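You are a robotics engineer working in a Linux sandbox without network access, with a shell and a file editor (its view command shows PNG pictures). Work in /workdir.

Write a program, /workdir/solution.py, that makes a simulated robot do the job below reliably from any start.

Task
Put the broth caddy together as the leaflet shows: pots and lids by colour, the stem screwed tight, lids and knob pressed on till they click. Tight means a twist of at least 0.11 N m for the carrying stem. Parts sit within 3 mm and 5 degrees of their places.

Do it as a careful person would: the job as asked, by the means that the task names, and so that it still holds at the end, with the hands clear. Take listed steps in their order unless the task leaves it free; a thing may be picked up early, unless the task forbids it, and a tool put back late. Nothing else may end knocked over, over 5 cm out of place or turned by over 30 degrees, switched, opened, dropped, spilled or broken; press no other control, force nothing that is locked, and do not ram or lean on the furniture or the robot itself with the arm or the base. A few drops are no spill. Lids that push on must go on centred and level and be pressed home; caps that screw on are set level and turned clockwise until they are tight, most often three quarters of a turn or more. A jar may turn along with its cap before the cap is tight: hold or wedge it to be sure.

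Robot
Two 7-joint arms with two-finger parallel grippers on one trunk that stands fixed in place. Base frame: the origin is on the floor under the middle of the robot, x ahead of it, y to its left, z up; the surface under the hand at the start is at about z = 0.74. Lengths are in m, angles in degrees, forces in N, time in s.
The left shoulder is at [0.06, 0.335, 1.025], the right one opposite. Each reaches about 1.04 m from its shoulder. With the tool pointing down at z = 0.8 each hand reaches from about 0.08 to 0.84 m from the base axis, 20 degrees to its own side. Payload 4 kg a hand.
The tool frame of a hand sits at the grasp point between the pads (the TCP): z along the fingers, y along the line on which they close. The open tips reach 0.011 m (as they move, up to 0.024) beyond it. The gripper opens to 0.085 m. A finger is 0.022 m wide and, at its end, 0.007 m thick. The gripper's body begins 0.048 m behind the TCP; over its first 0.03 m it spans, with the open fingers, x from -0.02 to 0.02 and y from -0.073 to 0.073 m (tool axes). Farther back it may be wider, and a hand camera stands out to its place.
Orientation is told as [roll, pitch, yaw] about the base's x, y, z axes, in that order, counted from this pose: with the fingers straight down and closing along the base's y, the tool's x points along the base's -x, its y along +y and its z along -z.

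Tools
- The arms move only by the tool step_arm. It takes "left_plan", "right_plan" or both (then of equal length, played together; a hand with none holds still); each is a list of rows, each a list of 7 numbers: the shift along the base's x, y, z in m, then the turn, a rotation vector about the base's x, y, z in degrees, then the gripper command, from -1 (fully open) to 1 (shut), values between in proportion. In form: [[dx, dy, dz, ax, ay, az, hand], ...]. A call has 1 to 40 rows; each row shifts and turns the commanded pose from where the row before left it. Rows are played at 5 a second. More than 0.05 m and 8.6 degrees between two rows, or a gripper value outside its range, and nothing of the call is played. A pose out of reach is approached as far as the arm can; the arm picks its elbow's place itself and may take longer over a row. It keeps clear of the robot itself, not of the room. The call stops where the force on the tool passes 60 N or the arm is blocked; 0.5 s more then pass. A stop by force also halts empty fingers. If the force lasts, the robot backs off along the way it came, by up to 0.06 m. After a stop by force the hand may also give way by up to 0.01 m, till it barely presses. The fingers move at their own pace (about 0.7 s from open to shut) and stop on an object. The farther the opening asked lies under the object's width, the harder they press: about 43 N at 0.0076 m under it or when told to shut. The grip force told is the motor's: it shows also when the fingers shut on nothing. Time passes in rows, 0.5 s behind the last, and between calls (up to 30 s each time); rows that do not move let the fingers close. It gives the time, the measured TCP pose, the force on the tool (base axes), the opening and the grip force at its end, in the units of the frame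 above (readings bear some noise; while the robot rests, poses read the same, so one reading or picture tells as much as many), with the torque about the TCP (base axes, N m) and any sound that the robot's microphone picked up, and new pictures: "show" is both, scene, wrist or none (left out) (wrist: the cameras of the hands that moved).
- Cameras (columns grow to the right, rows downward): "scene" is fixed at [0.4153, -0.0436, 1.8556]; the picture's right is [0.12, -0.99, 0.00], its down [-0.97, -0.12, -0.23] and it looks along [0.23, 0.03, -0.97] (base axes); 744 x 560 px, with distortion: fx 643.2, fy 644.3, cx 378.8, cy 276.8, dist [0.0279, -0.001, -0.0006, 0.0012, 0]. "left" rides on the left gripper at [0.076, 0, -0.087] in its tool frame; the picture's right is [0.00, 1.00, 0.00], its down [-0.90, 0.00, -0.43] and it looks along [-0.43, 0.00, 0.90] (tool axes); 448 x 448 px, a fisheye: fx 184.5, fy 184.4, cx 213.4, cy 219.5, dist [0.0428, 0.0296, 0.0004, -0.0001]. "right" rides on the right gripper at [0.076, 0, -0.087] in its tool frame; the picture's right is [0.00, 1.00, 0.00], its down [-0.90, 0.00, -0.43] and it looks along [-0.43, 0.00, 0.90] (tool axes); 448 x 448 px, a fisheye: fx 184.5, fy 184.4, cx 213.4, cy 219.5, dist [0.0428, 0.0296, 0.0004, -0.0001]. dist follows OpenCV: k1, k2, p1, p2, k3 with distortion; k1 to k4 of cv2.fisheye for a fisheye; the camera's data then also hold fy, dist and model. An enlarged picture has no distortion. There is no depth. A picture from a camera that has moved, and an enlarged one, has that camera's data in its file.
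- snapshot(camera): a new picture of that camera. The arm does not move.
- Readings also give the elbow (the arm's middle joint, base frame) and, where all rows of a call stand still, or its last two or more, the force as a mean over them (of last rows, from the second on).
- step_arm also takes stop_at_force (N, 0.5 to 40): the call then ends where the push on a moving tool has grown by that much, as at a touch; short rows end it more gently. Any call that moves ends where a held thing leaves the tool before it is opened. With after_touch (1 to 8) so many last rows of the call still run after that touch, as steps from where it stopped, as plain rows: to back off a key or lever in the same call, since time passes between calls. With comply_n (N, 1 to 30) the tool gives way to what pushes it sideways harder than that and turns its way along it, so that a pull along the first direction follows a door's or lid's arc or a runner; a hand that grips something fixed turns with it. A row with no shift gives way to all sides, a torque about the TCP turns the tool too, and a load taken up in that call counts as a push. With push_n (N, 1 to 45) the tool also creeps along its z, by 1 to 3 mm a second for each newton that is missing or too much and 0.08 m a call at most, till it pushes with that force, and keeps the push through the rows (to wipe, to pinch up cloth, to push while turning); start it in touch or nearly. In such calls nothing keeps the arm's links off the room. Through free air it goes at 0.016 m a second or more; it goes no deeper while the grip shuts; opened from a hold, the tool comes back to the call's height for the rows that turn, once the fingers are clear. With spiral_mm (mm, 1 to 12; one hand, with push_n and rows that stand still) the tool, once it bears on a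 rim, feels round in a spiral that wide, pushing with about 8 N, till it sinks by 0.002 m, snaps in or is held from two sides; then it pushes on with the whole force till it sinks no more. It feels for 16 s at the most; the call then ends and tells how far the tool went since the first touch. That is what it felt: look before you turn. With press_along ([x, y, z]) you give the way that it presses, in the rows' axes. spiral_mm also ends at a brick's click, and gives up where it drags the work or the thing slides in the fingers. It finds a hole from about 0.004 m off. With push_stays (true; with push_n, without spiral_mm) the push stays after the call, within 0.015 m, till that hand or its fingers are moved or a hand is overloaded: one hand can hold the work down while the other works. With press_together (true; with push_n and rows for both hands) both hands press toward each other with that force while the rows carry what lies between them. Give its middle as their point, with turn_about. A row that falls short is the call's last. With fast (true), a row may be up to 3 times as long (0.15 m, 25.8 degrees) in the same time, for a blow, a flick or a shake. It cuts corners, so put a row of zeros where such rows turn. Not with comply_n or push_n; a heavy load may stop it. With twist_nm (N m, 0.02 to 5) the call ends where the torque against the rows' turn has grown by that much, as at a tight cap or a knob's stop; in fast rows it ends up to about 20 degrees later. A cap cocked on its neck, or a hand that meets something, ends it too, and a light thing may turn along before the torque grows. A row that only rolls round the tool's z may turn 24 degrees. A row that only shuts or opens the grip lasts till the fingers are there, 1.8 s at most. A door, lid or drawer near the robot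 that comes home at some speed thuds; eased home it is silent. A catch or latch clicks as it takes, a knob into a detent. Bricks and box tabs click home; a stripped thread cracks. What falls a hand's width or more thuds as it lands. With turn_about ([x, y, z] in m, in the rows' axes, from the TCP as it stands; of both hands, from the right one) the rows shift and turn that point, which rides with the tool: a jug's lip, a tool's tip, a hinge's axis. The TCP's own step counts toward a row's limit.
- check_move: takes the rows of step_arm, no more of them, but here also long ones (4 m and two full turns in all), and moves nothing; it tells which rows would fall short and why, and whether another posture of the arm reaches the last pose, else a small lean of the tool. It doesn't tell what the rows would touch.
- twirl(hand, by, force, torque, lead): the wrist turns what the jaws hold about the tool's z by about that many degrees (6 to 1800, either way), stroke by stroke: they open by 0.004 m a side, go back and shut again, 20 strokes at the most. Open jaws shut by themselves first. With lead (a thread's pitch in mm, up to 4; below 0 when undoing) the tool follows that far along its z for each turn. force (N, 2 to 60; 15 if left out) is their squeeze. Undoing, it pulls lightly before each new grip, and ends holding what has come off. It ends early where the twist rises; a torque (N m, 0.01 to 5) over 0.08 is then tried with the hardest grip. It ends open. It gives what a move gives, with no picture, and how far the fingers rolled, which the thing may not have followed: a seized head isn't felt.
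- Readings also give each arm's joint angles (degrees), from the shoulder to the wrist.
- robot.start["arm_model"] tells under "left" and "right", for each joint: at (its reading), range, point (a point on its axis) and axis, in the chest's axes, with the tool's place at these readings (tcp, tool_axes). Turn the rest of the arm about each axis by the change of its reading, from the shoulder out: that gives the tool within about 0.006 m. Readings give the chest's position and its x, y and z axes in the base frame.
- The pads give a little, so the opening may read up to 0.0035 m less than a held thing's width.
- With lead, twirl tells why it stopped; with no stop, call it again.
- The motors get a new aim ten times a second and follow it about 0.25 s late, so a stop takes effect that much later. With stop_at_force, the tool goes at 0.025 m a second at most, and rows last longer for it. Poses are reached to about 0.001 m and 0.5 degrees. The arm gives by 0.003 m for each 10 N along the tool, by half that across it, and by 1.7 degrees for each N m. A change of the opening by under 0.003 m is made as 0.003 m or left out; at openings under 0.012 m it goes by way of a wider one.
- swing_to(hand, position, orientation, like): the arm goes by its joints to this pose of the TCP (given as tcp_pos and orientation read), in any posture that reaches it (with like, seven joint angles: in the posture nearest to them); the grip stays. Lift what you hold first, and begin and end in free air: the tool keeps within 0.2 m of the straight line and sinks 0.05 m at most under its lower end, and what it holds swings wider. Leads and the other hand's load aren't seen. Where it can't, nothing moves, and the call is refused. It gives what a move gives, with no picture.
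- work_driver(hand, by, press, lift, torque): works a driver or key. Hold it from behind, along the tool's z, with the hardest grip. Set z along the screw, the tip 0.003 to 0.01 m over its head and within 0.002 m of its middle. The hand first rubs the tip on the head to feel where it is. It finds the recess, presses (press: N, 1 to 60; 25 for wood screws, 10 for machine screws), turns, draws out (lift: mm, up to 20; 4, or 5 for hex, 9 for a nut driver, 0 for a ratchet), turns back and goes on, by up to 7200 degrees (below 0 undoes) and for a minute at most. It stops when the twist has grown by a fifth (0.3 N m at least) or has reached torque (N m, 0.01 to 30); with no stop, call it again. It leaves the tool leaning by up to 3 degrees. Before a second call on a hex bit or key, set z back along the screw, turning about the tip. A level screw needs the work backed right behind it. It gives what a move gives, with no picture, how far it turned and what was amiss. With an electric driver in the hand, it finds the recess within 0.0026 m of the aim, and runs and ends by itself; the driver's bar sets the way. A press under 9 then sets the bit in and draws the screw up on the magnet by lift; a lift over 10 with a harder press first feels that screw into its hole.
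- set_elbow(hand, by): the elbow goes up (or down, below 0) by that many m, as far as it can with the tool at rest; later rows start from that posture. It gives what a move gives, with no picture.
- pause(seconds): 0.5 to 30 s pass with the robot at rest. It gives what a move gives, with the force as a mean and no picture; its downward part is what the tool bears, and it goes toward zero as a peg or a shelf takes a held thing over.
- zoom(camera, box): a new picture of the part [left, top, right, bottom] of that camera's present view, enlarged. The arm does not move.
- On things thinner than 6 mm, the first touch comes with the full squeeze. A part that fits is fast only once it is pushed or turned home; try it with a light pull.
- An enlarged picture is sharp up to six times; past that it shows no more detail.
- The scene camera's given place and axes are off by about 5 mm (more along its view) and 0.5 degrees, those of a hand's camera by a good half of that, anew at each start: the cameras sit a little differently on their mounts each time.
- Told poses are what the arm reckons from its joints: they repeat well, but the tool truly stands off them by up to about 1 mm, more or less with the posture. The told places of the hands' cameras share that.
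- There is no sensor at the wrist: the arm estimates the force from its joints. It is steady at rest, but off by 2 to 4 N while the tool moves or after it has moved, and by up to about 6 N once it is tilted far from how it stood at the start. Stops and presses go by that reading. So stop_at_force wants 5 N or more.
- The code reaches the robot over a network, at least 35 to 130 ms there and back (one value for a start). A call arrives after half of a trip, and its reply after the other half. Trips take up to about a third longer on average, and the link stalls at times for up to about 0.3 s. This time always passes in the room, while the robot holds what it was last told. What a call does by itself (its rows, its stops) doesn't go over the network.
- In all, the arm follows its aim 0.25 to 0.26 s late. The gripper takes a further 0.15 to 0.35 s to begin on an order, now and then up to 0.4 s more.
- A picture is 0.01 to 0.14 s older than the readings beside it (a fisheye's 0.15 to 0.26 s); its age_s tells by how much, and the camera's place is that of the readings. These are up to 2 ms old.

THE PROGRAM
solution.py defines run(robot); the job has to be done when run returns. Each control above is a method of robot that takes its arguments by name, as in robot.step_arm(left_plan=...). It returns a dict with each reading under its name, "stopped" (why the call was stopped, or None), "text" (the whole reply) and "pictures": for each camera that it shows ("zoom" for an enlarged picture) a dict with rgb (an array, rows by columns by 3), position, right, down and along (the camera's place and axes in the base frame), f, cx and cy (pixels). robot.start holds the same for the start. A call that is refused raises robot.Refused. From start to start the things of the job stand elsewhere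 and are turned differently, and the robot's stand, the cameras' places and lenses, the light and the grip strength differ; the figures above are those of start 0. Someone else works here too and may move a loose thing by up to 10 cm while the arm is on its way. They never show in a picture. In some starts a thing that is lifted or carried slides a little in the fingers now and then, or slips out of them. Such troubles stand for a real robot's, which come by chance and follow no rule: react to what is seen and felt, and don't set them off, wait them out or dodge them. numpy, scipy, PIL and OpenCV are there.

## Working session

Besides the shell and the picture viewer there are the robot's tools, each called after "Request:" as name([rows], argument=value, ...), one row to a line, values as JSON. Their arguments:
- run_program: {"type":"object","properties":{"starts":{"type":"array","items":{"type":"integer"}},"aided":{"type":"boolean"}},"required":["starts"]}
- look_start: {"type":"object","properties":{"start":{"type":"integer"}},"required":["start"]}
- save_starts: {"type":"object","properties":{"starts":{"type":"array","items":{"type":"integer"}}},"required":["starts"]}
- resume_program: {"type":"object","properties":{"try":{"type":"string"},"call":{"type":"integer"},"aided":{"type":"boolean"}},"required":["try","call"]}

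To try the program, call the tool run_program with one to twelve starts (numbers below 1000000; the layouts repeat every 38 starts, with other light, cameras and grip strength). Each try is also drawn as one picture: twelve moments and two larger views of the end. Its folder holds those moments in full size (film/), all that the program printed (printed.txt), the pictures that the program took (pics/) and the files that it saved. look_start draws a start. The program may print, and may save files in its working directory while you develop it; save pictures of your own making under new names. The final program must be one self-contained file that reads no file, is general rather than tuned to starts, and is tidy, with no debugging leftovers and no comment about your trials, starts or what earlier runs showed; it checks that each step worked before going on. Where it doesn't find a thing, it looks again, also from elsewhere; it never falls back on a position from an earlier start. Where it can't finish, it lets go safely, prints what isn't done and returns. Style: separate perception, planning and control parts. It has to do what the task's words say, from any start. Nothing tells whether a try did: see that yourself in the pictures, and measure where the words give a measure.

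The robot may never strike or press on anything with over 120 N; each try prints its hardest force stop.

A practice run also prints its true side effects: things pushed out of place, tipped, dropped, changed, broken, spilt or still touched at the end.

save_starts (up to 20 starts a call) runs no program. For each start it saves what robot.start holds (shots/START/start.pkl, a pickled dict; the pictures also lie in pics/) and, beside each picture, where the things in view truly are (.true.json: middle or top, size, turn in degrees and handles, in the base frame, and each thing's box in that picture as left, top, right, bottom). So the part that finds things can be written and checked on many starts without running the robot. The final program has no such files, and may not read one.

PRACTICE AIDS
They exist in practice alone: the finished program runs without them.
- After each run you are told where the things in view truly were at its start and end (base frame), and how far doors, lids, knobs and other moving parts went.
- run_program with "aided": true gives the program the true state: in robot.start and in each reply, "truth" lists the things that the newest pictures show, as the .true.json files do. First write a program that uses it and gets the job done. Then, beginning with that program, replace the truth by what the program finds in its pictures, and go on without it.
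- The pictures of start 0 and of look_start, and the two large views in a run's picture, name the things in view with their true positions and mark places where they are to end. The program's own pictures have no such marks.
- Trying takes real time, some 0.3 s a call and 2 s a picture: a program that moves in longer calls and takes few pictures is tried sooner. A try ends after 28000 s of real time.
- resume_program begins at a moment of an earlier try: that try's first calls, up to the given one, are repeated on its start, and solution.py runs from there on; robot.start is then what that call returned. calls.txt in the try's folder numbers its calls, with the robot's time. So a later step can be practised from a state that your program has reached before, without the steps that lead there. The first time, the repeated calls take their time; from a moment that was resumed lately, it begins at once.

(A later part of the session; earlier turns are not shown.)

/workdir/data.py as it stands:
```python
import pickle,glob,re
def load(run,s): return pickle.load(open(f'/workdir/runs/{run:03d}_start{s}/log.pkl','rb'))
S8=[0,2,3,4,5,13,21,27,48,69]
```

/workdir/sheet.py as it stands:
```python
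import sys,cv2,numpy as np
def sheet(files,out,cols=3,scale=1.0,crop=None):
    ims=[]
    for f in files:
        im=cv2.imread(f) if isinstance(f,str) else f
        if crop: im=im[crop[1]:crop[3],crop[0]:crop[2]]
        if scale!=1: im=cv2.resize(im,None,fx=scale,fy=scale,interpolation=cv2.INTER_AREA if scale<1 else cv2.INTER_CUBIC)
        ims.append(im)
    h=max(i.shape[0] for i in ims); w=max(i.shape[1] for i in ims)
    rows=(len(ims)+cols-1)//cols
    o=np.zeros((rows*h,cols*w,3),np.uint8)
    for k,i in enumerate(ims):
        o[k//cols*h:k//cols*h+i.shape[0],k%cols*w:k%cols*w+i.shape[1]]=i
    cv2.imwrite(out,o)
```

```bash
cd /workdir && cat src/50_planning.py && cat t_plan.py lib.py
```

```text
# ======================================================================================
# Planning: reach, grasps and routes
# ======================================================================================

SHOULDERS = {hand: np.array([0.06, 0.335 * side, 1.025]) for hand, side in SIDES.items()}
UPPER_ARM, FOREARM, WRIST_TO_TCP = 0.4208, 0.3143, 0.31
WORKING_STRETCH = 0.718  # shoulder to wrist, where the hand touches things
UTMOST_STRETCH = 0.728
FINGER_ROOM = 0.016  # how much wider than a part the fingers are when they come
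STANDOFF = 0.07  # how far from a part the hand stops to look at it
FREE_STRIP_X = 0.38  # where parts are stood up, between the robot and the boards


def posture(hand, places, turns):
    """For tool poses: the arm's stretch, the wrist's bend, and its roll from the middle of its range."""
    fingers = turns[..., 2]
    arm = places - WRIST_TO_TCP * fingers - SHOULDERS[hand]
    stretch = np.linalg.norm(arm, axis=-1, keepdims=True)
    along = arm / stretch
    up = unit(UP - along * along[..., 2:])
    elbow_way = unit(up + 0.27 * SIDES[hand] * np.cross(up, along))
    ahead = (UPPER_ARM ** 2 - FOREARM ** 2 + stretch ** 2) / (2 * stretch)
    elbow = ahead * along + np.sqrt(np.maximum(UPPER_ARM ** 2 - ahead ** 2, 0)) * elbow_way
    x, y, z = np.moveaxis(np.einsum("...ji,...j->...i", turns, unit(arm - elbow)), -1, 0)
    return stretch[..., 0], np.degrees(np.arccos(z.clip(-1, 1))), np.degrees(np.arctan2(y, x))


def stretch_of(hand, tool):
    return norm(tool.backed(WRIST_TO_TCP).p - SHOULDERS[hand])


def within_reach(hand, tool):
    """The pose, drawn level toward the shoulder as far as that is needed to reach it."""
    arm = tool.backed(WRIST_TO_TCP).p - SHOULDERS[hand]
    excess = norm(arm[:2]) - np.sqrt(UTMOST_STRETCH ** 2 - arm[2] ** 2)
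    return tool.shifted(-max(excess, 0) * unit(arm * [1, 1, 0]))


def looking_at(hand, spot, height, yaw):
    """A pose above a spot, leaning back as far as it has to for the arm to get there."""
    toward = azimuth(SHOULDERS[hand] - [*spot[:2], 0])
    poses = [Pose.of_tool([*spot[:2], height], yaw, leaning(tilt, toward)) for tilt in range(0, 25, 2)]
    return next((pose for pose in poses if stretch_of(hand, pose) < WORKING_STRETCH), within_reach(hand, poses[-1]))


def parking(hand):
    return Pose.of_tool([0.46, 0.44 * SIDES[hand], 0.97], 90 * SIDES[hand])


@dataclass
class Grasp:
    """A part between the fingers; `held` is its pose in the tool frame."""

    part: Part
    held: Pose
    width: float
    cost: float

    @property
    def slant(self):
        return angle(self.held.axis, -UP)

    @property
    def opening(self):
        return self.width + FINGER_ROOM


def grasps_of(part, most_slant):
    """Grasps across the part's axis, the straight and deep ones first."""
    grasps = []
    for rank, (width, height, deepest) in enumerate(part.kind.grips):
        for slant in np.arange(-90, 91, 7.5):
            axis = np.array([np.sin(np.radians(slant)), 0, -np.cos(np.radians(slant))])
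            for depth in sorted({deepest, 0.7 * deepest, 0.005, 0.003}) if abs(slant) <= most_slant else ():
                crossing = UP * (tip_reach(width) - depth)
                held = Pose.of_part(crossing + axis * (part.shape.height / 2 - height), axis)
                if hand_gap(width + 0.004, held.to_world(part.shape.skin)) > 0.0012:
                    cost = (slant / 25) ** 2 + 3 * (1 - depth / deepest) ** 2 + rank
                    grasps.append(Grasp(part, held, width, cost))
    return sorted(grasps, key=lambda grasp: grasp.cost)


@dataclass
class Stance:
    """A tool pose at which the hand works, and how much speaks against it."""

    tool: Pose
    cost: float


@dataclass
class Room:
    """What a hand has to keep clear of."""

    cloud: np.ndarray
    floor: float
    back_wall: float

    def best_stance(self, hand, places, turns, openings, costs=0.0, bound=np.inf):
        """The best of these tool poses for a hand whose opening lies between the two given."""
        stretch, bend, roll = posture(hand, places, turns)
        corners = np.concatenate([hand_corners(opening) for opening in openings])
        low = places[:, 2] + np.min(turns[:, 2] @ corners.T, axis=1)
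        outward = np.array([1, 0, -0.5])  # the leaflet behind the parts leans back
        overhang = ((places - TABLE_Z * UP) @ outward - self.back_wall
                    + np.max(outward @ turns @ corners.T, axis=1))
        wrists = places - WRIST_TO_TCP * turns[:, :, 2]
        possible = ((stretch < WORKING_STRETCH) & (stretch > 0.36) & (bend > 25) & (bend < 112)
                    & (np.abs(roll) < 155) & (low > self.floor + 0.002) & (overhang < 0.025)
                    & (wrists[:, 1] * SIDES[hand] > -0.2) & (wrists[:, 0] > 0.25))
        lean = np.degrees(np.arccos(-turns[:, 2, 2].clip(-1, 1)))
        costs = (costs + (lean / 40) ** 2 + (roll / 150) ** 4 + ramp(stretch, 0.69, 0.72) ** 2
                 + ramp(stretch, 0.5, 0.36) + 2 * ramp(bend, 45, 25) + ramp(bend, 95, 112)
                 + 6 * ramp(overhang, -0.005, 0.025) ** 2 + ramp(low, self.floor + 0.004, self.floor + 0.002))
        best = None
        for i in sorted(np.flatnonzero(possible), key=lambda i: costs[i]):
            if costs[i] >= bound:
                break
            tool = Pose(places[i], turns[i])
            gap = hand_gap(max(openings), tool.to_local(self.cloud))
            cost = costs[i] + 8 * ramp(gap, 0.014, 0.002) ** 2
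            if gap > 0.002 and cost < bound:
                best, bound = Stance(tool, cost), cost
        return best

    def best_hold(self, hand, grasp, pose, now=None, bound=np.inf):
        """The best tool pose that has the part at this pose, turned anyhow about its own axis.

        `now` is the tool's present pose, if it is better not to turn far from that.
        """
        tool = grasp.held.inverse()
        spins = pose.R @ SPINS
        turns = spins @ tool.R
        costs = 0.0 if now is None else (3 - np.sum(turns * now.R, axis=(1, 2))) ** 0.5 / 2
        return self.best_stance(hand, pose.p + spins @ tool.p, turns, (grasp.width, grasp.opening), costs, bound)


SPINS = np.array([turn_z(spin) for spin in range(0, 360, 10)])


@dataclass
class Transfer:
    """How one hand takes a part from where it lies to `goal`; to its seat if that is None."""

    hand: str
    grasp: Grasp
    pick: Pose
    place: Pose
    goal: Pose
    cost: float


class Planner:
    def __init__(self, scene):
        self.scene = scene

    def room(self, part, floor):
        cloud, wall = self.scene.cloud(but=part), self.scene.back_wall
        if part.pose is not None:
            wall = max(wall, part.pose.to_world(part.shape.skin)[:, 0].max())
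        return Room(cloud, floor, max(wall, self.scene.caddy.p[0] + CADDY_RADIUS))

    def screwing_hand(self):
        above = Pose.of_tool(self.scene.caddy.p, 0)
        return min(SIDES, key=lambda hand: stretch_of(hand, above))

    def caddy_pull(self):
        """How far the caddy has to come toward the robot for the wrist to stand above its stud."""
        upright = self.scene.seat(self.scene.stem) @ grasps_of(self.scene.stem, 0)[0].held.inverse()
        pulls = np.arange(0, 0.15, 0.002)
        return next((pull for pull in pulls if stretch_of(
            self.screwing_hand(), upright.shifted([-pull, 0, 0])) < WORKING_STRETCH - 0.001), pulls[-1])

    def transfer(self, part, tools):
        """Straight to the part's seat if that can be done, else to a better start on the free strip.

        `tools` are the present poses of the hands.
        """
        kind, tilt = part.kind, part.pose.tilt
        if tilt <= kind.direct_tilt:
            hands = [self.screwing_hand()] if part.shape is STEM else list(SIDES)
            grasps = [grasp for grasp in grasps_of(part, kind.grip_slant) if grasp.width == kind.grips[0][0]]
            best = self.cheapest(part, grasps, {hand: [self.scene.seat(part)] for hand in hands}, CADDY_TOP_Z, tools)
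            if best:
                best.goal = None
                return best
        grasps = grasps_of(part, 90)
        for new_tilt in (new_tilt for new_tilt in kind.drop_tilts if new_tilt < tilt + 20):
            goals = {hand: self.free_places(part, hand, new_tilt) for hand in SIDES}
            best = self.cheapest(part, [grasp for grasp in grasps if abs(tilt - new_tilt) < 110],
                                 goals, TABLE_Z, tools)
            if best:
                return best
        raise Setback("no hand can get at it")

    def cheapest(self, part, grasps, goals, floor, tools):
        here, there = self.room(part, part.floor), self.room(part, floor)
        best, bound = None, np.inf
        for grasp, hand in itertools.product(grasps, goals):
            spent = grasp.cost + 2 * ramp(part.pose.p[1] * SIDES[hand], 0.05, -0.1)
            pick = here.best_hold(hand, grasp, part.pose, tools[hand], bound - spent) if spent < bound else None
            for goal in goals[hand] if pick else ():
                place = there.best_hold(hand, grasp, goal, None, bound - spent - pick.cost)
                if place:
                    bound = spent + pick.cost + place.cost
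                    best = Transfer(hand, grasp, pick.tool, place.tool, goal, bound)
        return best

    def free_places(self, part, hand, tilt):
        """Poses on the free strip at this tilt, clear of everything else."""
        side, cloud = SIDES[hand], self.scene.cloud(but=part)
        axis = leaning(tilt, 70 * side)
        height = TABLE_Z + part.shape.depth_below_middle(axis)
        poses = [Pose.of_part([FREE_STRIP_X, y * side, height], axis) for y in (-0.08, 0.0, 0.08, 0.16, 0.24)]
        return [pose for pose in poses if np.linalg.norm((cloud - pose.p)[:, :2], axis=1).min() > 0.07][:3]

    def placing(self, hand, grasp, goal, floor, now):
        """The tool pose that has the held part at the goal."""
        stance = self.room(grasp.part, floor).best_hold(hand, grasp, goal, now)
        if stance is None:
            raise Setback("it can't be put in as it sits in the fingers")
        return stance.tool

    def putting_down(self, hand, grasp):
        """A (tool pose, part pose) to get rid of what the hand holds, as nearly upright as can be."""
        room = self.room(grasp.part, TABLE_Z)
        for tilt in (*grasp.part.kind.drop_tilts, 30, 60, 120):
            for goal in self.free_places(grasp.part, hand, tilt):
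                stance = room.best_hold(hand, grasp, goal)
                if stance:
                    return stance.tool, goal
        raise Setback("there is no room to put it down")

    def brace(self, hand, screwing):
        """Where shut fingers can hold the caddy down, clear of the other hand as that turns."""
        boxes = hand_boxes(0.04)
        swept = revolved([(norm(np.abs(box[:, :2]).max(axis=0)) - 0.005, z) for box in boxes
                          for z in np.arange(box[0, 2], box[1, 2] + 0.005, 0.012)])
        cloud = np.concatenate([self.scene.cloud(but=self.scene.stem, caddy=False), screwing.to_world(swept)])
        tips, tools = hand_corners(0.0), []
        for gap, lean, swing, yaw in itertools.product(range(5), (28, 36, 44), (-30, 0, 30), range(0, 360, 30)):
            outward = azimuth(self.scene.caddy.R[:, 0]) + 72 * gap + 36
            tool = Pose.of_tool(np.zeros(3), yaw, leaning(lean, outward + swing))
            corners = tool.to_world(tips[tips[:, 2] > 0.02])
            contact = corners[corners[:, 2] < corners[:, 2].min() + 0.0005].mean(axis=0)
            tools.append(tool.shifted(self.scene.caddy.p + 0.09 * heading(outward) - contact))
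        places, turns = np.array([tool.p for tool in tools]), np.array([tool.R for tool in tools])
        off_side = 4 * ramp(-turns[:, 1, 2] * SIDES[hand], 0.4, -0.2)
        stance = Room(cloud, CADDY_TOP_Z - 0.007, self.scene.caddy.p[0] + CADDY_RADIUS).best_stance(
            hand, places, turns, (0.0,), off_side)
        if stance is None:
            raise Setback("the other hand can't get at the caddy to hold it")
        return stance.tool

    def pushing(self, hand, point, floor, now, part=None):
        """A tool pose that has the shut finger tips on a point, as nearly from above as can be."""
        toward = azimuth(SHOULDERS[hand] - point)
        turns = np.array([Pose.of_tool(point, yaw, leaning(lean, toward)).R
                          for lean in range(0, 29, 4) for yaw in range(0, 360, 15)])
        tips = hand_corners(0.0)
        places = point + UP * np.max(-turns[:, 2] @ tips.T, axis=1)[:, None]
        places[:, :2] -= tip_reach(0.0) * turns[:, :2, 2]
        costs = (3 - np.sum(turns * now.R, axis=(1, 2))).clip(min=0) ** 0.5 / 2
        room = Room(self.scene.cloud(but=part, caddy=False), floor, self.scene.caddy.p[0] + CADDY_RADIUS)
        stance = room.best_stance(hand, places, turns, (0.0,), costs)
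        if stance is None:
            raise Setback("the finger tips can't get there")
        return stance.tool

    def route(self, hand, start, goal, load=None):
        """Legs of poses from start to goal: up, across above everything, and down."""
        distance, turning = start.apart(goal)
        if norm((goal.p - start.p)[:2]) < 0.025 and turning < 15:
            return [sweep(hand, start, goal)]
        underside = hand_corners(0.03)
        if load:
            underside = np.concatenate([underside, load.held.to_world(load.part.shape.skin)])
        top = np.max(self.scene.cloud()[:, 2], initial=BOARD_Z + POT.height) + 0.025
        across = [within_reach(hand, pose.raised(max(0.0, top - pose.to_world(underside)[:, 2].min())))
                  for pose in sweep(hand, start, goal)]
        return [sweep(hand, start, across[0]), across, sweep(hand, across[-1], goal)]


def sweep(hand, start, goal):
    """Closely spaced poses from start to goal, turning the way round that the wrist can."""
    (lean, yaw), (end_lean, end_yaw) = start.lean_and_yaw(), goal.lean_and_yaw()

    def between(yawing):
        turning = np.hypot(np.degrees(norm(end_lean - lean)), yawing)
        count = int(max(norm(goal.p - start.p) / 0.01, turning / 2)) + 2
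        return [Pose(start.p + t * (goal.p - start.p),
                     turn(lean + t * (end_lean - lean)) @ turn_z(yaw + t * yawing) @ TOOL_DOWN)
                for t in np.linspace(0, 1, count)]

    def most_roll(poses):
        roll = posture(hand, np.array([pose.p for pose in poses]), np.array([pose.R for pose in poses]))[2]
        return np.abs(np.unwrap(roll, period=360)).max()

    short = wrap(end_yaw - yaw)
    if abs(short) < 15:
        return between(short)
    return min(between(short), between(short - 360 * np.sign(short)), key=most_roll)


from lib import *
import json
def layout(s):
    th={}
    for f in glob.glob(f'/workdir/shots/{s}/pics/*.true.json'):
        for t in json.load(open(f))['things']: th[t['name']]=t
    return th
def tname(p): return {'pot':f'{p.colour} broth pot','lid':f'{p.colour} pot lid','stem':'carrying stem','knob':'carrying knob'}[p.kind.name]
def scene_of(s,flip=0):
    th=layout(s); sc=Scene(); c=th['broth caddy']
    sc.caddy=Pose([*c['centre'][:2],CADDY_TOP_Z],turn_z(c['yaw']+90)); sc.ring_of={k:i for i,k in enumerate(['green','blue','white','red','yellow'])}
    for p in sc.parts:
        t=th.get(tname(p))
        if t is None: continue
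        b=th.get('pot board' if t['centre'][1]>0 else 'lid board'); az=0
        if b:
            d=(np.array(t['centre'])-b['centre'])[:2]/[.135,.16]; az=(0 if d[0]>0 else 180) if abs(d[0])>abs(d[1]) else (90 if d[1]>0 else -90)
        if p.shape is STEM: az=t['yaw']-90+180*flip
        p.pose=Pose.of_part(t['centre'],leaning(t['tilt'],az))
    sc.back_wall=sc.cloud()[:,0].max()
    return sc
if __name__=='__main__':
  for s in [int(a) for a in sys.argv[2:]]:
    sc=scene_of(s,int(sys.argv[1])); pl=Planner(sc); out=[]; t0=time.time(); tools={h:parking(h) for h in SIDES}
    pull=pl.caddy_pull(); sc.caddy=sc.caddy.shifted([-pull,0,0])
    if pull: out.append(f'pull {pull:.3f}')
    for p in sc.parts:
        if p.pose is None: out.append(p.name+'?'); p.on_caddy=True; continue
        txt=p.colour[0]+p.kind.name[0]
        for i in range(4):
            try: tr=pl.transfer(p,tools)
            except Setback as e: txt+=' FAIL!!!'; break
            txt+=f" {tr.hand[0].upper()}{tr.grasp.slant:.0f}/{tr.cost:.0f}"+('' if tr.goal is None else f'>{tr.goal.tilt:.0f}')
            if tr.goal is None: break
            p.pose=tr.goal
        if p.shape is STEM:
            try: b=pl.brace(other(tr.hand),tr.place); txt+=f' br{180-b.tilt:.0f}@{azimuth(b.p-sc.caddy.p):.0f}'
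            except Setback: txt+=' NOBRACE!!!'
        p.on_caddy=True; p.pose=None; out.append(txt)
    print(s,'|'.join(out),'%.0fs'%(time.time()-t0),flush=True)
import glob,pickle,time,sys
_src=''.join(open(f).read() for f in sorted(glob.glob('/workdir/src/*.py')))
open('/tmp/_lib.py','w').write(_src)
exec(compile(_src,'/tmp/_lib.py','exec'))
from data import *
from sheet import sheet
np.set_printoptions(precision=4,suppress=True,linewidth=170)
def tool_of(st,h): return Pose(st[h+'_tcp_pos'],Rotation.from_euler('xyz',st[h+'_orientation'],degrees=True).as_matrix()@TOOL_DOWN)
def mkview(e,mount=None,cast=None):
    st=e['state']
    return View(e['pic'],mount or Pose([0,0,0]),[(tool_of(st,h),hand_boxes(st[h+'_width'])) for h in('left','right')],np.ones(3) if cast is None else cast)
def draw(v,items,scale=1,others=(),gamma=0.8):
    im=(255*(v.rgb[...,::-1]/255)**gamma).astype('u1').copy()
    im=cv2.resize(im,None,fx=scale,fy=scale,interpolation=cv2.INTER_CUBIC)
    for shape,pose in items:
        e,_=v.outline(shape,pose,others)
        if not len(e): continue
        for p,w in zip((v.project(e.points)+.5)*scale-.5,e.weights):
            x,y=np.round(p).astype(int); im[y:y+2,x:x+2]=(255,255,0) if w==1 else (255,0,255)
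    return im
```

```bash
cd /workdir && cat src/40_scene.py src/60_control.py
```

```text
# ======================================================================================
# Perception: what is known of the scene, and how the hand cameras keep it up to date
# ======================================================================================


class Part:
    def __init__(self, kind, colour):
        self.kind, self.shape, self.colour = KINDS[kind], KINDS[kind].shape, colour
        self.name = kind if colour == "black" else f"{colour} {kind}"
        self.pose = None  # where it lies loose; None while that isn't known
        self.last_place = None
        self.on_caddy = False
        self.done = False

    @property
    def floor(self):
        """The highest that the surface round the part can be."""
        return max(BOARD_Z, lowest_point(self.shape, self.pose) - 0.003)


class Scene:
    def __init__(self):
        self.caddy = None
        self.ring_of = {}
        self.back_wall = 0.0  # nothing is known of the room beyond the farthest part
        self.stem, self.knob = Part("stem", "black"), Part("knob", "black")
        self.pots = {colour: Part("pot", colour) for colour in COLOURS}
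        self.lids = {colour: Part("lid", colour) for colour in COLOURS}
        self.steps = [[self.stem], list(self.pots.values()), list(self.lids.values()), [self.knob]]
        self.parts = [part for step in self.steps for part in step]

    def seat(self, part):
        """The pose that a part has when it is home."""
        foot = RINGS[self.ring_of[part.colour]] if part.colour in COLOURS else np.zeros(3)
        return self.caddy @ Pose(foot + UP * (part.kind.seat_height + part.shape.height / 2))

    def solids(self, but=None):
        return [(part.shape, self.seat(part) if part.on_caddy else part.pose) for part in self.parts
                if part is not but and (part.on_caddy or part.pose is not None)]

    def cloud(self, but=None, caddy=True):
        """Points on the surfaces of everything that a hand must keep clear of."""
        clouds = [pose.to_world(shape.skin) for shape, pose in self.solids(but)]
        if caddy and self.caddy is not None:
            clouds.append(self.caddy.to_world(CADDY_SKIN))
        return np.concatenate(clouds + [np.zeros((0, 3))])

    def is_taken(self, spot, but=None):
        """Whether something already known explains what shows at this spot."""
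        return (norm((spot - self.caddy.p)[:2]) < CADDY_RADIUS
                or any(norm((spot - pose.p)[:2]) < shape.radius + 0.008 for shape, pose in self.solids(but)))


class Eyes:
    """The two hand cameras."""

    def __init__(self, robot, arms, scene):
        self.robot, self.arms, self.scene = robot, arms, scene
        self.mounts = {hand: Pose(np.zeros(3)) for hand in SIDES}
        self.casts, self.lenses, self.brackets = {}, {}, {}

    def view(self, hand, picture):
        hands = [(self.arms.tool(side), hand_boxes(self.arms.width(side))) for side in SIDES]
        return View(picture, self.mounts[hand], hands, self.casts[hand])

    def wide(self, hand):
        picture = self.robot.snapshot(camera=hand)["pictures"][hand]
        if hand not in self.casts:
            self.casts[hand], self.lenses[hand] = colour_cast(picture), Lens(picture)
            self.brackets[hand] = self.arms.tool(hand).inverse() @ told_camera(picture)
        return self.view(hand, picture)

    def close(self, hand, middle, radius):
        """An enlarged view of a ball round this point."""
        camera = self.arms.tool(hand) @ self.brackets[hand] @ self.mounts[hand]
        across = Pose.of_part(middle, middle - camera.p).to_world(radius * ring_directions(1.0, 0.2)[0])
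        pixels = self.lenses[hand].pixels(camera.to_local(across)).clip(0, PICTURE_SIZE)
        box = [int(edge) for edge in (*pixels.min(axis=0), *pixels.max(axis=0))]
        try:
            return self.view(hand, self.robot.zoom(camera=hand, box=box)["pictures"]["zoom"])
        except self.robot.Refused as refusal:
            raise Setback("the place is out of the camera's view") from refusal

    def hiders(self, hand, but=None):
        """The solids that may stand between a camera and what it looks at."""
        tool, load = self.arms.tool(hand), self.arms.loads[hand]
        near_by = [(shape, pose) for shape, pose in self.scene.solids(but) if norm((pose.p - tool.p)[:2]) < 0.25]
        return near_by + ([(load.part.shape, tool @ load.held)] if load else [])

    def find_caddy(self, hand):
        """Searches the whole view for the caddy and reads the colours of its rings."""
        view = self.wide(hand)
        fit = fit_pose(view, CADDY, search_caddy(view), standing_on_table)
        if fit.support < 0.5 or fit.visible < 0.8:
            return False
        view = self.close(hand, fit.pose.p, CADDY_RADIUS)
        matches = ring_colours(view, fit.pose)
        rings, colours = linear_sum_assignment(matches, maximize=True)
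        if np.sort(matches[rings, colours])[1] < 0.3:
            return False
        self.scene.caddy = fit.pose
        self.scene.ring_of = {COLOURS[colour]: ring for ring, colour in zip(rings, colours)}
        return self.track_caddy(hand, view)

    def track_caddy(self, hand, view=None):
        """Measures the caddy anew; false if it is no longer where it was."""
        scene = self.scene
        view = view or self.close(hand, scene.caddy.p, CADDY_RADIUS)
        hiders = self.hiders(hand)
        fit = fit_pose(view, CADDY, scene.caddy, standing_on_table, hiders, (0.008,) + FIT_PASSES)
        if fit.support < SURE_SUPPORT or fit.visible < 0.12:
            return False
        matches = ring_colours(view, fit.pose, hiders)
        if any(row.max() > row[COLOURS.index(colour)] + 0.6 and COLOURS[row.argmax()] != "white"
               for colour, row in ((colour, matches[ring]) for colour, ring in scene.ring_of.items())):
            return False
        scene.caddy = Pose([*fit.pose.p[:2], CADDY_TOP_Z], turn_z(azimuth(fit.pose.R[:, 0])))
        return True

    def sight_caddy(self, hand):
        """One sighting for solve_mount, or None."""
        view = self.close(hand, self.scene.caddy.p, CADDY_RADIUS + 0.008)
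        found = search_caddy(view)
        fifths = round((azimuth(self.scene.caddy.R[:, 0]) - azimuth(found.R[:, 0])) / 72)
        fit = fit_pose(view, CADDY, found @ Pose(np.zeros(3), turn_z(72 * fifths)), others=self.hiders(hand))
        return (view.told, view.camera.inverse() @ fit.pose) if fit.support > 0.75 else None

    def find_parts(self, hand, parts):
        """Searches the whole view for these parts, and takes a close look at each likely place."""
        view = self.wide(hand)
        for part in sorted(parts, key=lambda part: {"white": 1, "black": 2}.get(part.colour, 0)):
            spots = [spot for spot in tinted_spots(view, part.colour) if not self.scene.is_taken(spot)]
            guesses = [guess for spot in spots[:8 if part.colour in ("white", "black") else 3]
                       for guess in guess_poses(view, part, spot, BOARD_Z)[:1]]
            tried = []
            for score, pose in sorted(guesses, key=lambda guess: -guess[0]):
                if score < 0.35 or len(tried) == 3 or part.pose is not None:
                    break
                if all(norm(pose.p - spot) > 0.02 for spot in tried) and not self.scene.is_taken(pose.p):
                    tried.append(pose.p)
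                    self.track_part(hand, part, pose.p)

    def track_part(self, hand, part, spot):
        """Measures a loose part near this spot; its pose is None if it isn't there."""
        view = self.close(hand, spot, part.shape.reach + 0.02)
        fit = search_part(view, part, spot, (TABLE_Z, BOARD_Z), self.hiders(hand, but=part))
        part.pose = fit.pose if fit and not self.scene.is_taken(fit.pose.p, but=part) else None
        if part.pose is not None:
            part.last_place = part.pose.p
        return part.pose is not None

    def measure_load(self, hand):
        """Measures how the part sits between the fingers now."""
        tool, load = self.arms.tool(hand), self.arms.loads[hand]
        view = self.close(hand, (tool @ load.held).p, load.part.shape.reach + 0.012)
        fit = search_held(view, load.part, tool, load.held)
        if fit.support < 0.5:
            raise Setback("it can't be made out between the fingers")
        load.held = tool.inverse() @ fit.pose

    def measure_seat(self, hand, part):
        """Where exactly the part has to go, seen from just above that place."""
        scene = self.scene
        if part.shape is not LID:
            if not self.track_caddy(hand):
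                raise Setback("the caddy has moved")
            return scene.seat(part)
        pot = scene.pots[part.colour]
        standing = scene.seat(pot)
        view = self.close(hand, standing.p + UP * POT.height / 2, 0.04)
        fit = fit_pose(view, POT_MOUTH, standing, near(standing, 0.001, 0.3), self.hiders(hand, but=pot), FIT_PASSES[2:])
        shift = (fit.pose.p - standing.p) * [1, 1, 0]
        if fit.support < 0.4 or norm(shift) > 0.004:
            raise Setback("its pot is not where it was")
        return scene.seat(part).shifted(shift)

    def is_home(self, hand, part):
        """Whether the part shows at its place on the caddy."""
        seat = self.scene.seat(part)
        view = self.close(hand, seat.p, part.shape.reach + 0.015)
        shape = POT_MOUTH if part.shape is POT else part.shape
        fit = fit_pose(view, shape, seat, near(seat, 0.003, 2.0), self.hiders(hand, but=part))
        return fit.support > 0.55 and norm(fit.pose.p - seat.p) < 0.006 and fit.pose.tilt < 6


# ======================================================================================
# Control
# ======================================================================================

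ROW_SHIFT, ROW_TURN, ROWS_IN_A_CALL = 0.045, 8.4, 40
SHUT = 0.0


def thinned(poses):
    """Leaves out as many of the closely spaced poses as the limits of a row allow."""
    kept = [poses[0]]
    for pose, following in zip(poses[1:], poses[2:]):
        distance, turning = kept[-1].apart(following)
        if distance > ROW_SHIFT or turning > ROW_TURN:
            kept.append(pose)
    return kept + [poses[-1]]


class Arms:
    """Moves the two arms and keeps their latest readings."""

    def __init__(self, robot):
        self.robot = robot
        self.readings = dict(robot.start)
        self.openings = {hand: OPEN for hand in SIDES}
        self.loads = {hand: None for hand in SIDES}
        self.clicks = 0

    def tool(self, hand):
        turned = Rotation.from_euler("xyz", self.readings[f"{hand}_orientation"], degrees=True)
        return Pose(self.readings[f"{hand}_tcp_pos"], turned.as_matrix() @ TOOL_DOWN)

    def width(self, hand):
        return self.readings[f"{hand}_width"]

    def call(self, control, **arguments):
        try:
            reply = getattr(self.robot, control)(**arguments)
        except self.robot.Refused as refusal:
            raise Setback(f"the robot refused: {refusal}") from refusal
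        self.readings.update(reply)
        self.clicks += any("click" in line for line in reply["text"].splitlines() if line.startswith("sound"))
        return reply

    def play(self, hand, poses, **guards):
        """Takes the tool through the poses, a row for each; gives why it stopped early, if it did."""
        fingers = 1 - 2 * self.openings[hand] / OPEN
        rows = [[float(value) for value in (*(b.p - a.p), *np.degrees(turn_of(b.R @ a.R.T)), fingers)]
                for a, b in zip(poses, poses[1:])]
        stopped = None
        for first in range(0, len(rows), ROWS_IN_A_CALL):
            reply = self.call("step_arm", **{f"{hand}_plan": rows[first:first + ROWS_IN_A_CALL]}, **guards)
            stopped = reply["stopped"]
            load = self.loads[hand]
            if load and self.width(hand) < load.width / 2:
                self.loads[hand] = None
                raise Setback("it slipped out of the fingers")
            if stopped:
                break
        return stopped

    def follow(self, hand, legs):
        """Moves through free air, with a moment's rest after each leg so that no corner is cut."""
        legs = [thinned(leg) + leg[-1:] for leg in legs if len(leg) > 2 or leg is legs[-1]]
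        stopped = self.play(hand, [self.tool(hand)] + [pose for leg in legs for pose in leg[1:]])
        if stopped:
            raise Setback(f"the arm was stopped on its way: {stopped}")

    def move(self, hand, goal, tolerance=0.003):
        """Goes straight to the goal through free air, and corrects what is left over."""
        for _ in range(3):
            distance, turning = self.tool(hand).apart(goal)
            if distance < tolerance and turning < 500 * tolerance:
                return
            self.follow(hand, [sweep(hand, self.tool(hand), goal)])
        distance, turning = self.tool(hand).apart(goal)
        if distance > 0.006 or turning > 4:
            raise Setback("the arm can't get there")

    def feel(self, hand, goal, force):
        """Goes slowly straight to the goal; true if it met this force on the way."""
        poses = sweep(hand, self.tool(hand), goal)
        return bool(self.play(hand, poses + poses[-1:], stop_at_force=force))

    def press(self, hand, force, rows=4, **options):
        """Pushes straight down with this force, which stays on until the next move or press."""
        return self.play(hand, [self.tool(hand)] * (rows + 1), push_n=force, press_along=[0, 0, -1], **options)

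    def ease(self, hand):
        self.press(hand, 1)

    def fingers(self, hand, opening):
        self.openings[hand] = opening
        self.play(hand, [self.tool(hand)] * 2)

    def twirl(self, hand, degrees, **options):
        reply = self.call("twirl", hand=hand, by=degrees, **options)
        self.openings[hand] = self.width(hand)
        return reply
```

```bash
cd /workdir && cat src/70_job.py
```

```text
# ======================================================================================
# The job
# ======================================================================================

TRIES_PER_PART = 8
TOUCH, BUMP = 7, 12  # newtons: an intended touch, and something in the way
CLICK_FORCES = (15, 25, 35)
THREAD_PITCH_MM = 1.25
TIGHT_NM = 0.2
LOOKOUTS = ((0.62, 0.30), (0.64, 0.48), (0.62, 0.10), (0.44, 0.12), (0.44, 0.38))


def other(hand):
    return "left" if hand == "right" else "right"


class Job:
    def __init__(self, robot):
        self.scene = Scene()
        self.arms = Arms(robot)
        self.eyes = Eyes(robot, self.arms, self.scene)
        self.planner = Planner(self.scene)

    # ---- getting about

    def travel(self, hand, goal):
        arms = self.arms
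        goal = within_reach(hand, goal)
        if arms.tool(hand).apart(goal) > (0.003, 0):
            arms.follow(hand, self.planner.route(hand, arms.tool(hand), goal, arms.loads[hand]))
        arms.move(hand, goal)

    def park(self, hand):
        if norm(self.arms.tool(hand).p - parking(hand).p) > 0.02:
            self.travel(hand, parking(hand))

    def look_from(self, hand, spot, height=0.96, yaw=90):
        self.park(other(hand))
        self.travel(hand, looking_at(hand, spot, height, yaw * SIDES[hand]))

    # ---- finding things

    def find_caddy(self, hand):
        side = SIDES[hand]
        for x, y in ((0.60, 0.0), (0.68, 0.04), (0.52, 0.04), (0.60, 0.14), (0.60, -0.10)):
            self.look_from(hand, (x, y * side))
            if self.eyes.find_caddy(hand):
                return
        raise Setback("the caddy is not to be seen")

    def calibrate(self, hand):
        """Finds how the hand's camera sits on its mount, from three sides of the caddy."""
        for _ in range(3):
            self.find_caddy(hand)
            sightings = []
            for yaw in (30, 120, 210):
                self.look_from(hand, self.scene.caddy.p, 0.90, yaw)
                sightings.append(self.eyes.sight_caddy(hand))
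            if all(sightings):
                mount, caddy, misfit = solve_mount(sightings)
                if misfit < 6:
                    self.eyes.mounts[hand], self.scene.caddy = mount, caddy
                    return
        raise Setback("the caddy doesn't look the same from all sides")

    def find_parts(self, hand, parts, spots):
        for spot in spots:
            missing = [part for part in parts if part.pose is None]
            if missing:
                self.look_from(hand, spot)
                self.eyes.find_parts(hand, missing)

    def survey(self):
        scene = self.scene
        for hand, parts in (("left", scene.steps[0] + scene.steps[1]), ("right", scene.steps[2] + scene.steps[3])):
            self.calibrate(hand)
            self.find_parts(hand, parts, [(x, y * SIDES[hand]) for x, y in LOOKOUTS[:3]])
        scene.back_wall = scene.cloud()[:, 0].max()

    def find_again(self, part):
        """Looks for a part where it was last, then all over the table."""
        last = part.last_place if part.last_place is not None else self.scene.caddy.p
        spots = [last[:2]] + sorted(((x, y * side) for x, y in LOOKOUTS for side in SIDES.values()),
                                    key=lambda spot: norm(spot - last[:2]))
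        for spot in spots:
            self.find_parts("left" if spot[1] > -0.03 else "right", [part], [spot])
        if part.pose is None:
            raise Setback("it is not to be seen")

    # ---- picking up and putting down

    def approach(self, part):
        """Plans a transfer and brings the hand over the part, until plan and last look agree."""
        arms = self.arms
        looked = None
        for _ in range(5):
            transfer = self.planner.transfer(part, {hand: arms.tool(hand) for hand in SIDES})
            hand, hover = transfer.hand, transfer.pick.backed(STANDOFF)
            distance, turning = arms.tool(hand).apart(hover)
            self.park(other(hand))
            arms.openings[hand] = transfer.grasp.opening
            if looked == hand and distance < 0.04 and turning < 35:
                return transfer
            self.travel(hand, hover)
            if not self.eyes.track_part(hand, part, part.pose.p):
                raise Setback("it is no longer where it was")
            looked = hand
        raise Setback("it doesn't keep its place")

    def pick_up(self, transfer):
        arms, hand, grasp = self.arms, transfer.hand, transfer.grasp
        self.travel(hand, transfer.pick.backed(STANDOFF - 0.015))
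        if arms.feel(hand, transfer.pick, BUMP):
            arms.move(hand, within_reach(hand, transfer.pick.backed(STANDOFF)))
            raise Setback("the fingers met something on their way down")
        arms.move(hand, transfer.pick, 0.0012)
        arms.fingers(hand, SHUT)
        if abs(arms.width(hand) - grasp.width) > 0.003:
            self.let_go(hand, grasp)
            raise Setback("the fingers did not close on it as planned")
        arms.loads[hand], grasp.part.pose = grasp, None
        arms.move(hand, within_reach(hand, transfer.pick.raised(0.04)), 0.01)

    def let_go(self, hand, grasp):
        arms = self.arms
        arms.loads[hand] = None
        arms.fingers(hand, min(OPEN, max(grasp.width, arms.width(hand)) + 0.012))
        arms.move(hand, within_reach(hand, arms.tool(hand).backed(STANDOFF)), 0.01)

    def put_down(self, hand):
        """Sets what the hand holds on the free strip of the table."""
        arms, grasp = self.arms, self.arms.loads[hand]
        self.travel(hand, self.planner.putting_down(hand, grasp)[0].raised(0.04))
        self.eyes.measure_load(hand)
        tool, goal = self.planner.putting_down(hand, grasp)
        self.travel(hand, tool.raised(0.025))
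        arms.feel(hand, tool.raised(-0.01), TOUCH)
        grasp.part.pose, grasp.part.last_place = goal, goal.p
        self.let_go(hand, grasp)
        self.eyes.track_part(hand, grasp.part, goal.p)

    # ---- putting in

    def carry_to_seat(self, transfer):
        """Brings the held part above its seat; gives the tool pose that has it home."""
        arms, eyes, scene = self.arms, self.eyes, self.scene
        hand, grasp, part = transfer.hand, transfer.grasp, transfer.grasp.part

        def placing(seat, now):
            return self.planner.placing(hand, grasp, seat, CADDY_TOP_Z, now)

        home = transfer.place
        for _ in range(3):
            before = scene.seat(part)
            self.travel(hand, home.raised(max(0.125 - part.kind.seat_height, 0.045)))
            if not eyes.track_caddy(hand):
                self.find_caddy(hand)
            home = placing(scene.seat(part), home)
            if norm(scene.seat(part).p - before.p) < 0.01:
                break
        for _ in range(3):
            self.travel(hand, home.raised(part.kind.way_in + 0.04))
            seat = eyes.measure_seat(hand, part)
            eyes.measure_load(hand)
            home = placing(seat, arms.tool(hand))
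            if arms.tool(hand).apart(home)[1] < 12:
                return home
        raise Setback("it keeps shifting in the fingers")

    def lower_in(self, hand, home, way_in, enough):
        """Lowers the part into its place by feel, until it is no more than `enough` above home."""
        arms = self.arms
        arms.move(hand, home.raised(way_in + 0.012))
        arms.move(hand, home.raised(way_in + 0.005), 0.0004)
        arms.feel(hand, arms.tool(hand).raised(-way_in - 0.009), TOUCH)
        if arms.tool(hand).p[2] > home.p[2] + enough:
            arms.press(hand, 10, spiral_mm=3)
            arms.ease(hand)
        if arms.tool(hand).p[2] > home.p[2] + enough:
            arms.move(hand, home.raised(way_in + 0.02))
            raise Setback("it did not go in")

    def press_until_click(self, hand, heard):
        arms = self.arms
        for force in CLICK_FORCES:
            if arms.clicks == heard:
                arms.press(hand, force)
        arms.ease(hand)
        return arms.clicks > heard

    def screw_tight(self, hand, home):
        """Turns the stem home while the other hand keeps the caddy from turning along."""
        arms, holder = self.arms, other(hand)
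        brace = self.planner.brace(holder, home)
        arms.openings[holder] = SHUT
        self.travel(holder, brace.backed(0.2))
        try:
            arms.move(holder, brace.raised(0.015))
            if not arms.feel(holder, brace.raised(-0.008), TOUCH):
                raise Setback("the other hand did not meet the caddy")
            arms.press(holder, 20, push_stays=True)
            arms.loads[hand], self.scene.stem.on_caddy = None, True
            for _ in range(6):
                reply = arms.twirl(hand, 720, force=20, torque=TIGHT_NM, lead=THREAD_PITCH_MM)
                now = arms.tool(hand)
                arms.move(hand, Pose.of_tool([*home.p[:2], now.p[2]], now.lean_and_yaw()[1]), 0.0008)
                if "torque" in (reply["stopped"] or ""):
                    return
            raise Setback("it does not get tight")
        finally:
            arms.move(holder, brace.raised(0.02), 0.01)
            arms.move(holder, within_reach(holder, brace.backed(0.2)), 0.01)
            self.park(holder)

    def put_in(self, transfer):
        arms, hand, grasp = self.arms, transfer.hand, transfer.grasp
        part, heard = grasp.part, arms.clicks
        home = self.carry_to_seat(transfer)
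        self.lower_in(hand, home, part.kind.way_in, {"stem": 0.008, "pot": 0.004, "lid": 0.0035, "knob": 0.007}[part.kind.name])
        if part.shape is STEM:
            self.screw_tight(hand, home)
        elif part.shape is not POT and not self.press_until_click(hand, heard):
            arms.move(hand, home.raised(part.kind.way_in + 0.02))
            raise Setback("it did not click")
        self.let_go(hand, grasp)
        part.on_caddy = part.done = self.eyes.is_home(hand, part)
        if not part.done:
            part.last_place = self.scene.seat(part).p
            raise Setback("it does not show in its place")

    def pull_caddy(self, distance):
        """Draws the caddy toward the robot with the finger tips in its nearest hole."""
        arms, hand, caddy = self.arms, self.planner.screwing_hand(), self.scene.caddy
        self.park(other(hand))
        hole = min(caddy.to_world(RINGS), key=lambda middle: middle[0])
        inside = self.planner.pushing(hand, hole - 0.012 * UP, TABLE_Z, arms.tool(hand))
        arms.openings[hand] = SHUT
        self.travel(hand, inside.raised(0.04))
        if not arms.feel(hand, inside, BUMP):
            arms.feel(hand, inside.shifted([-distance - 0.02, 0, 0]), BUMP)
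        arms.move(hand, arms.tool(hand).shifted([0.004, 0, 0.05]), 0.01)
        self.find_caddy(hand)

    # ---- the whole

    def advance(self, part):
        """One go at a part: to its place, or to where it can be taken better."""
        if part.shape is STEM and self.planner.caddy_pull() > 0:
            self.pull_caddy(self.planner.caddy_pull())
            return
        if part.pose is None:
            self.find_again(part)
        transfer = self.approach(part)
        self.pick_up(transfer)
        if transfer.goal is None:
            self.put_in(transfer)
        else:
            self.put_down(transfer.hand)

    def empty_hands(self):
        for hand in SIDES:
            if self.arms.loads[hand]:
                self.put_down(hand)

    def do_step(self, parts):
        """Works through the parts in turn; one that gives trouble waits for the others."""
        waiting = [(part, TRIES_PER_PART) for part in parts]
        while waiting:
            part, tries = waiting.pop(0)
            try:
                self.empty_hands()
                self.advance(part)
            except Setback as setback:
                print(f"{part.name}: {setback}")
            if not part.done and tries > 1:
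                waiting.insert(0 if tries % 2 == 0 else len(waiting), (part, tries - 1))
        return all(part.done for part in parts)

    def run(self):
        try:
            self.survey()
            all(self.do_step(parts) for parts in self.scene.steps)
        except Setback as setback:
            print(f"Cannot go on: {setback}")
        for clear_up in (self.empty_hands, lambda: self.park("left"), lambda: self.park("right")):
            try:
                clear_up()
            except Setback as setback:
                print(f"While clearing the hands: {setback}")
        left_over = [part.name for part in self.scene.parts if not part.done]
        print(f"Not done: {', '.join(left_over)}" if left_over else "The caddy is put together.")


def run(robot):
    Job(robot).run()
```

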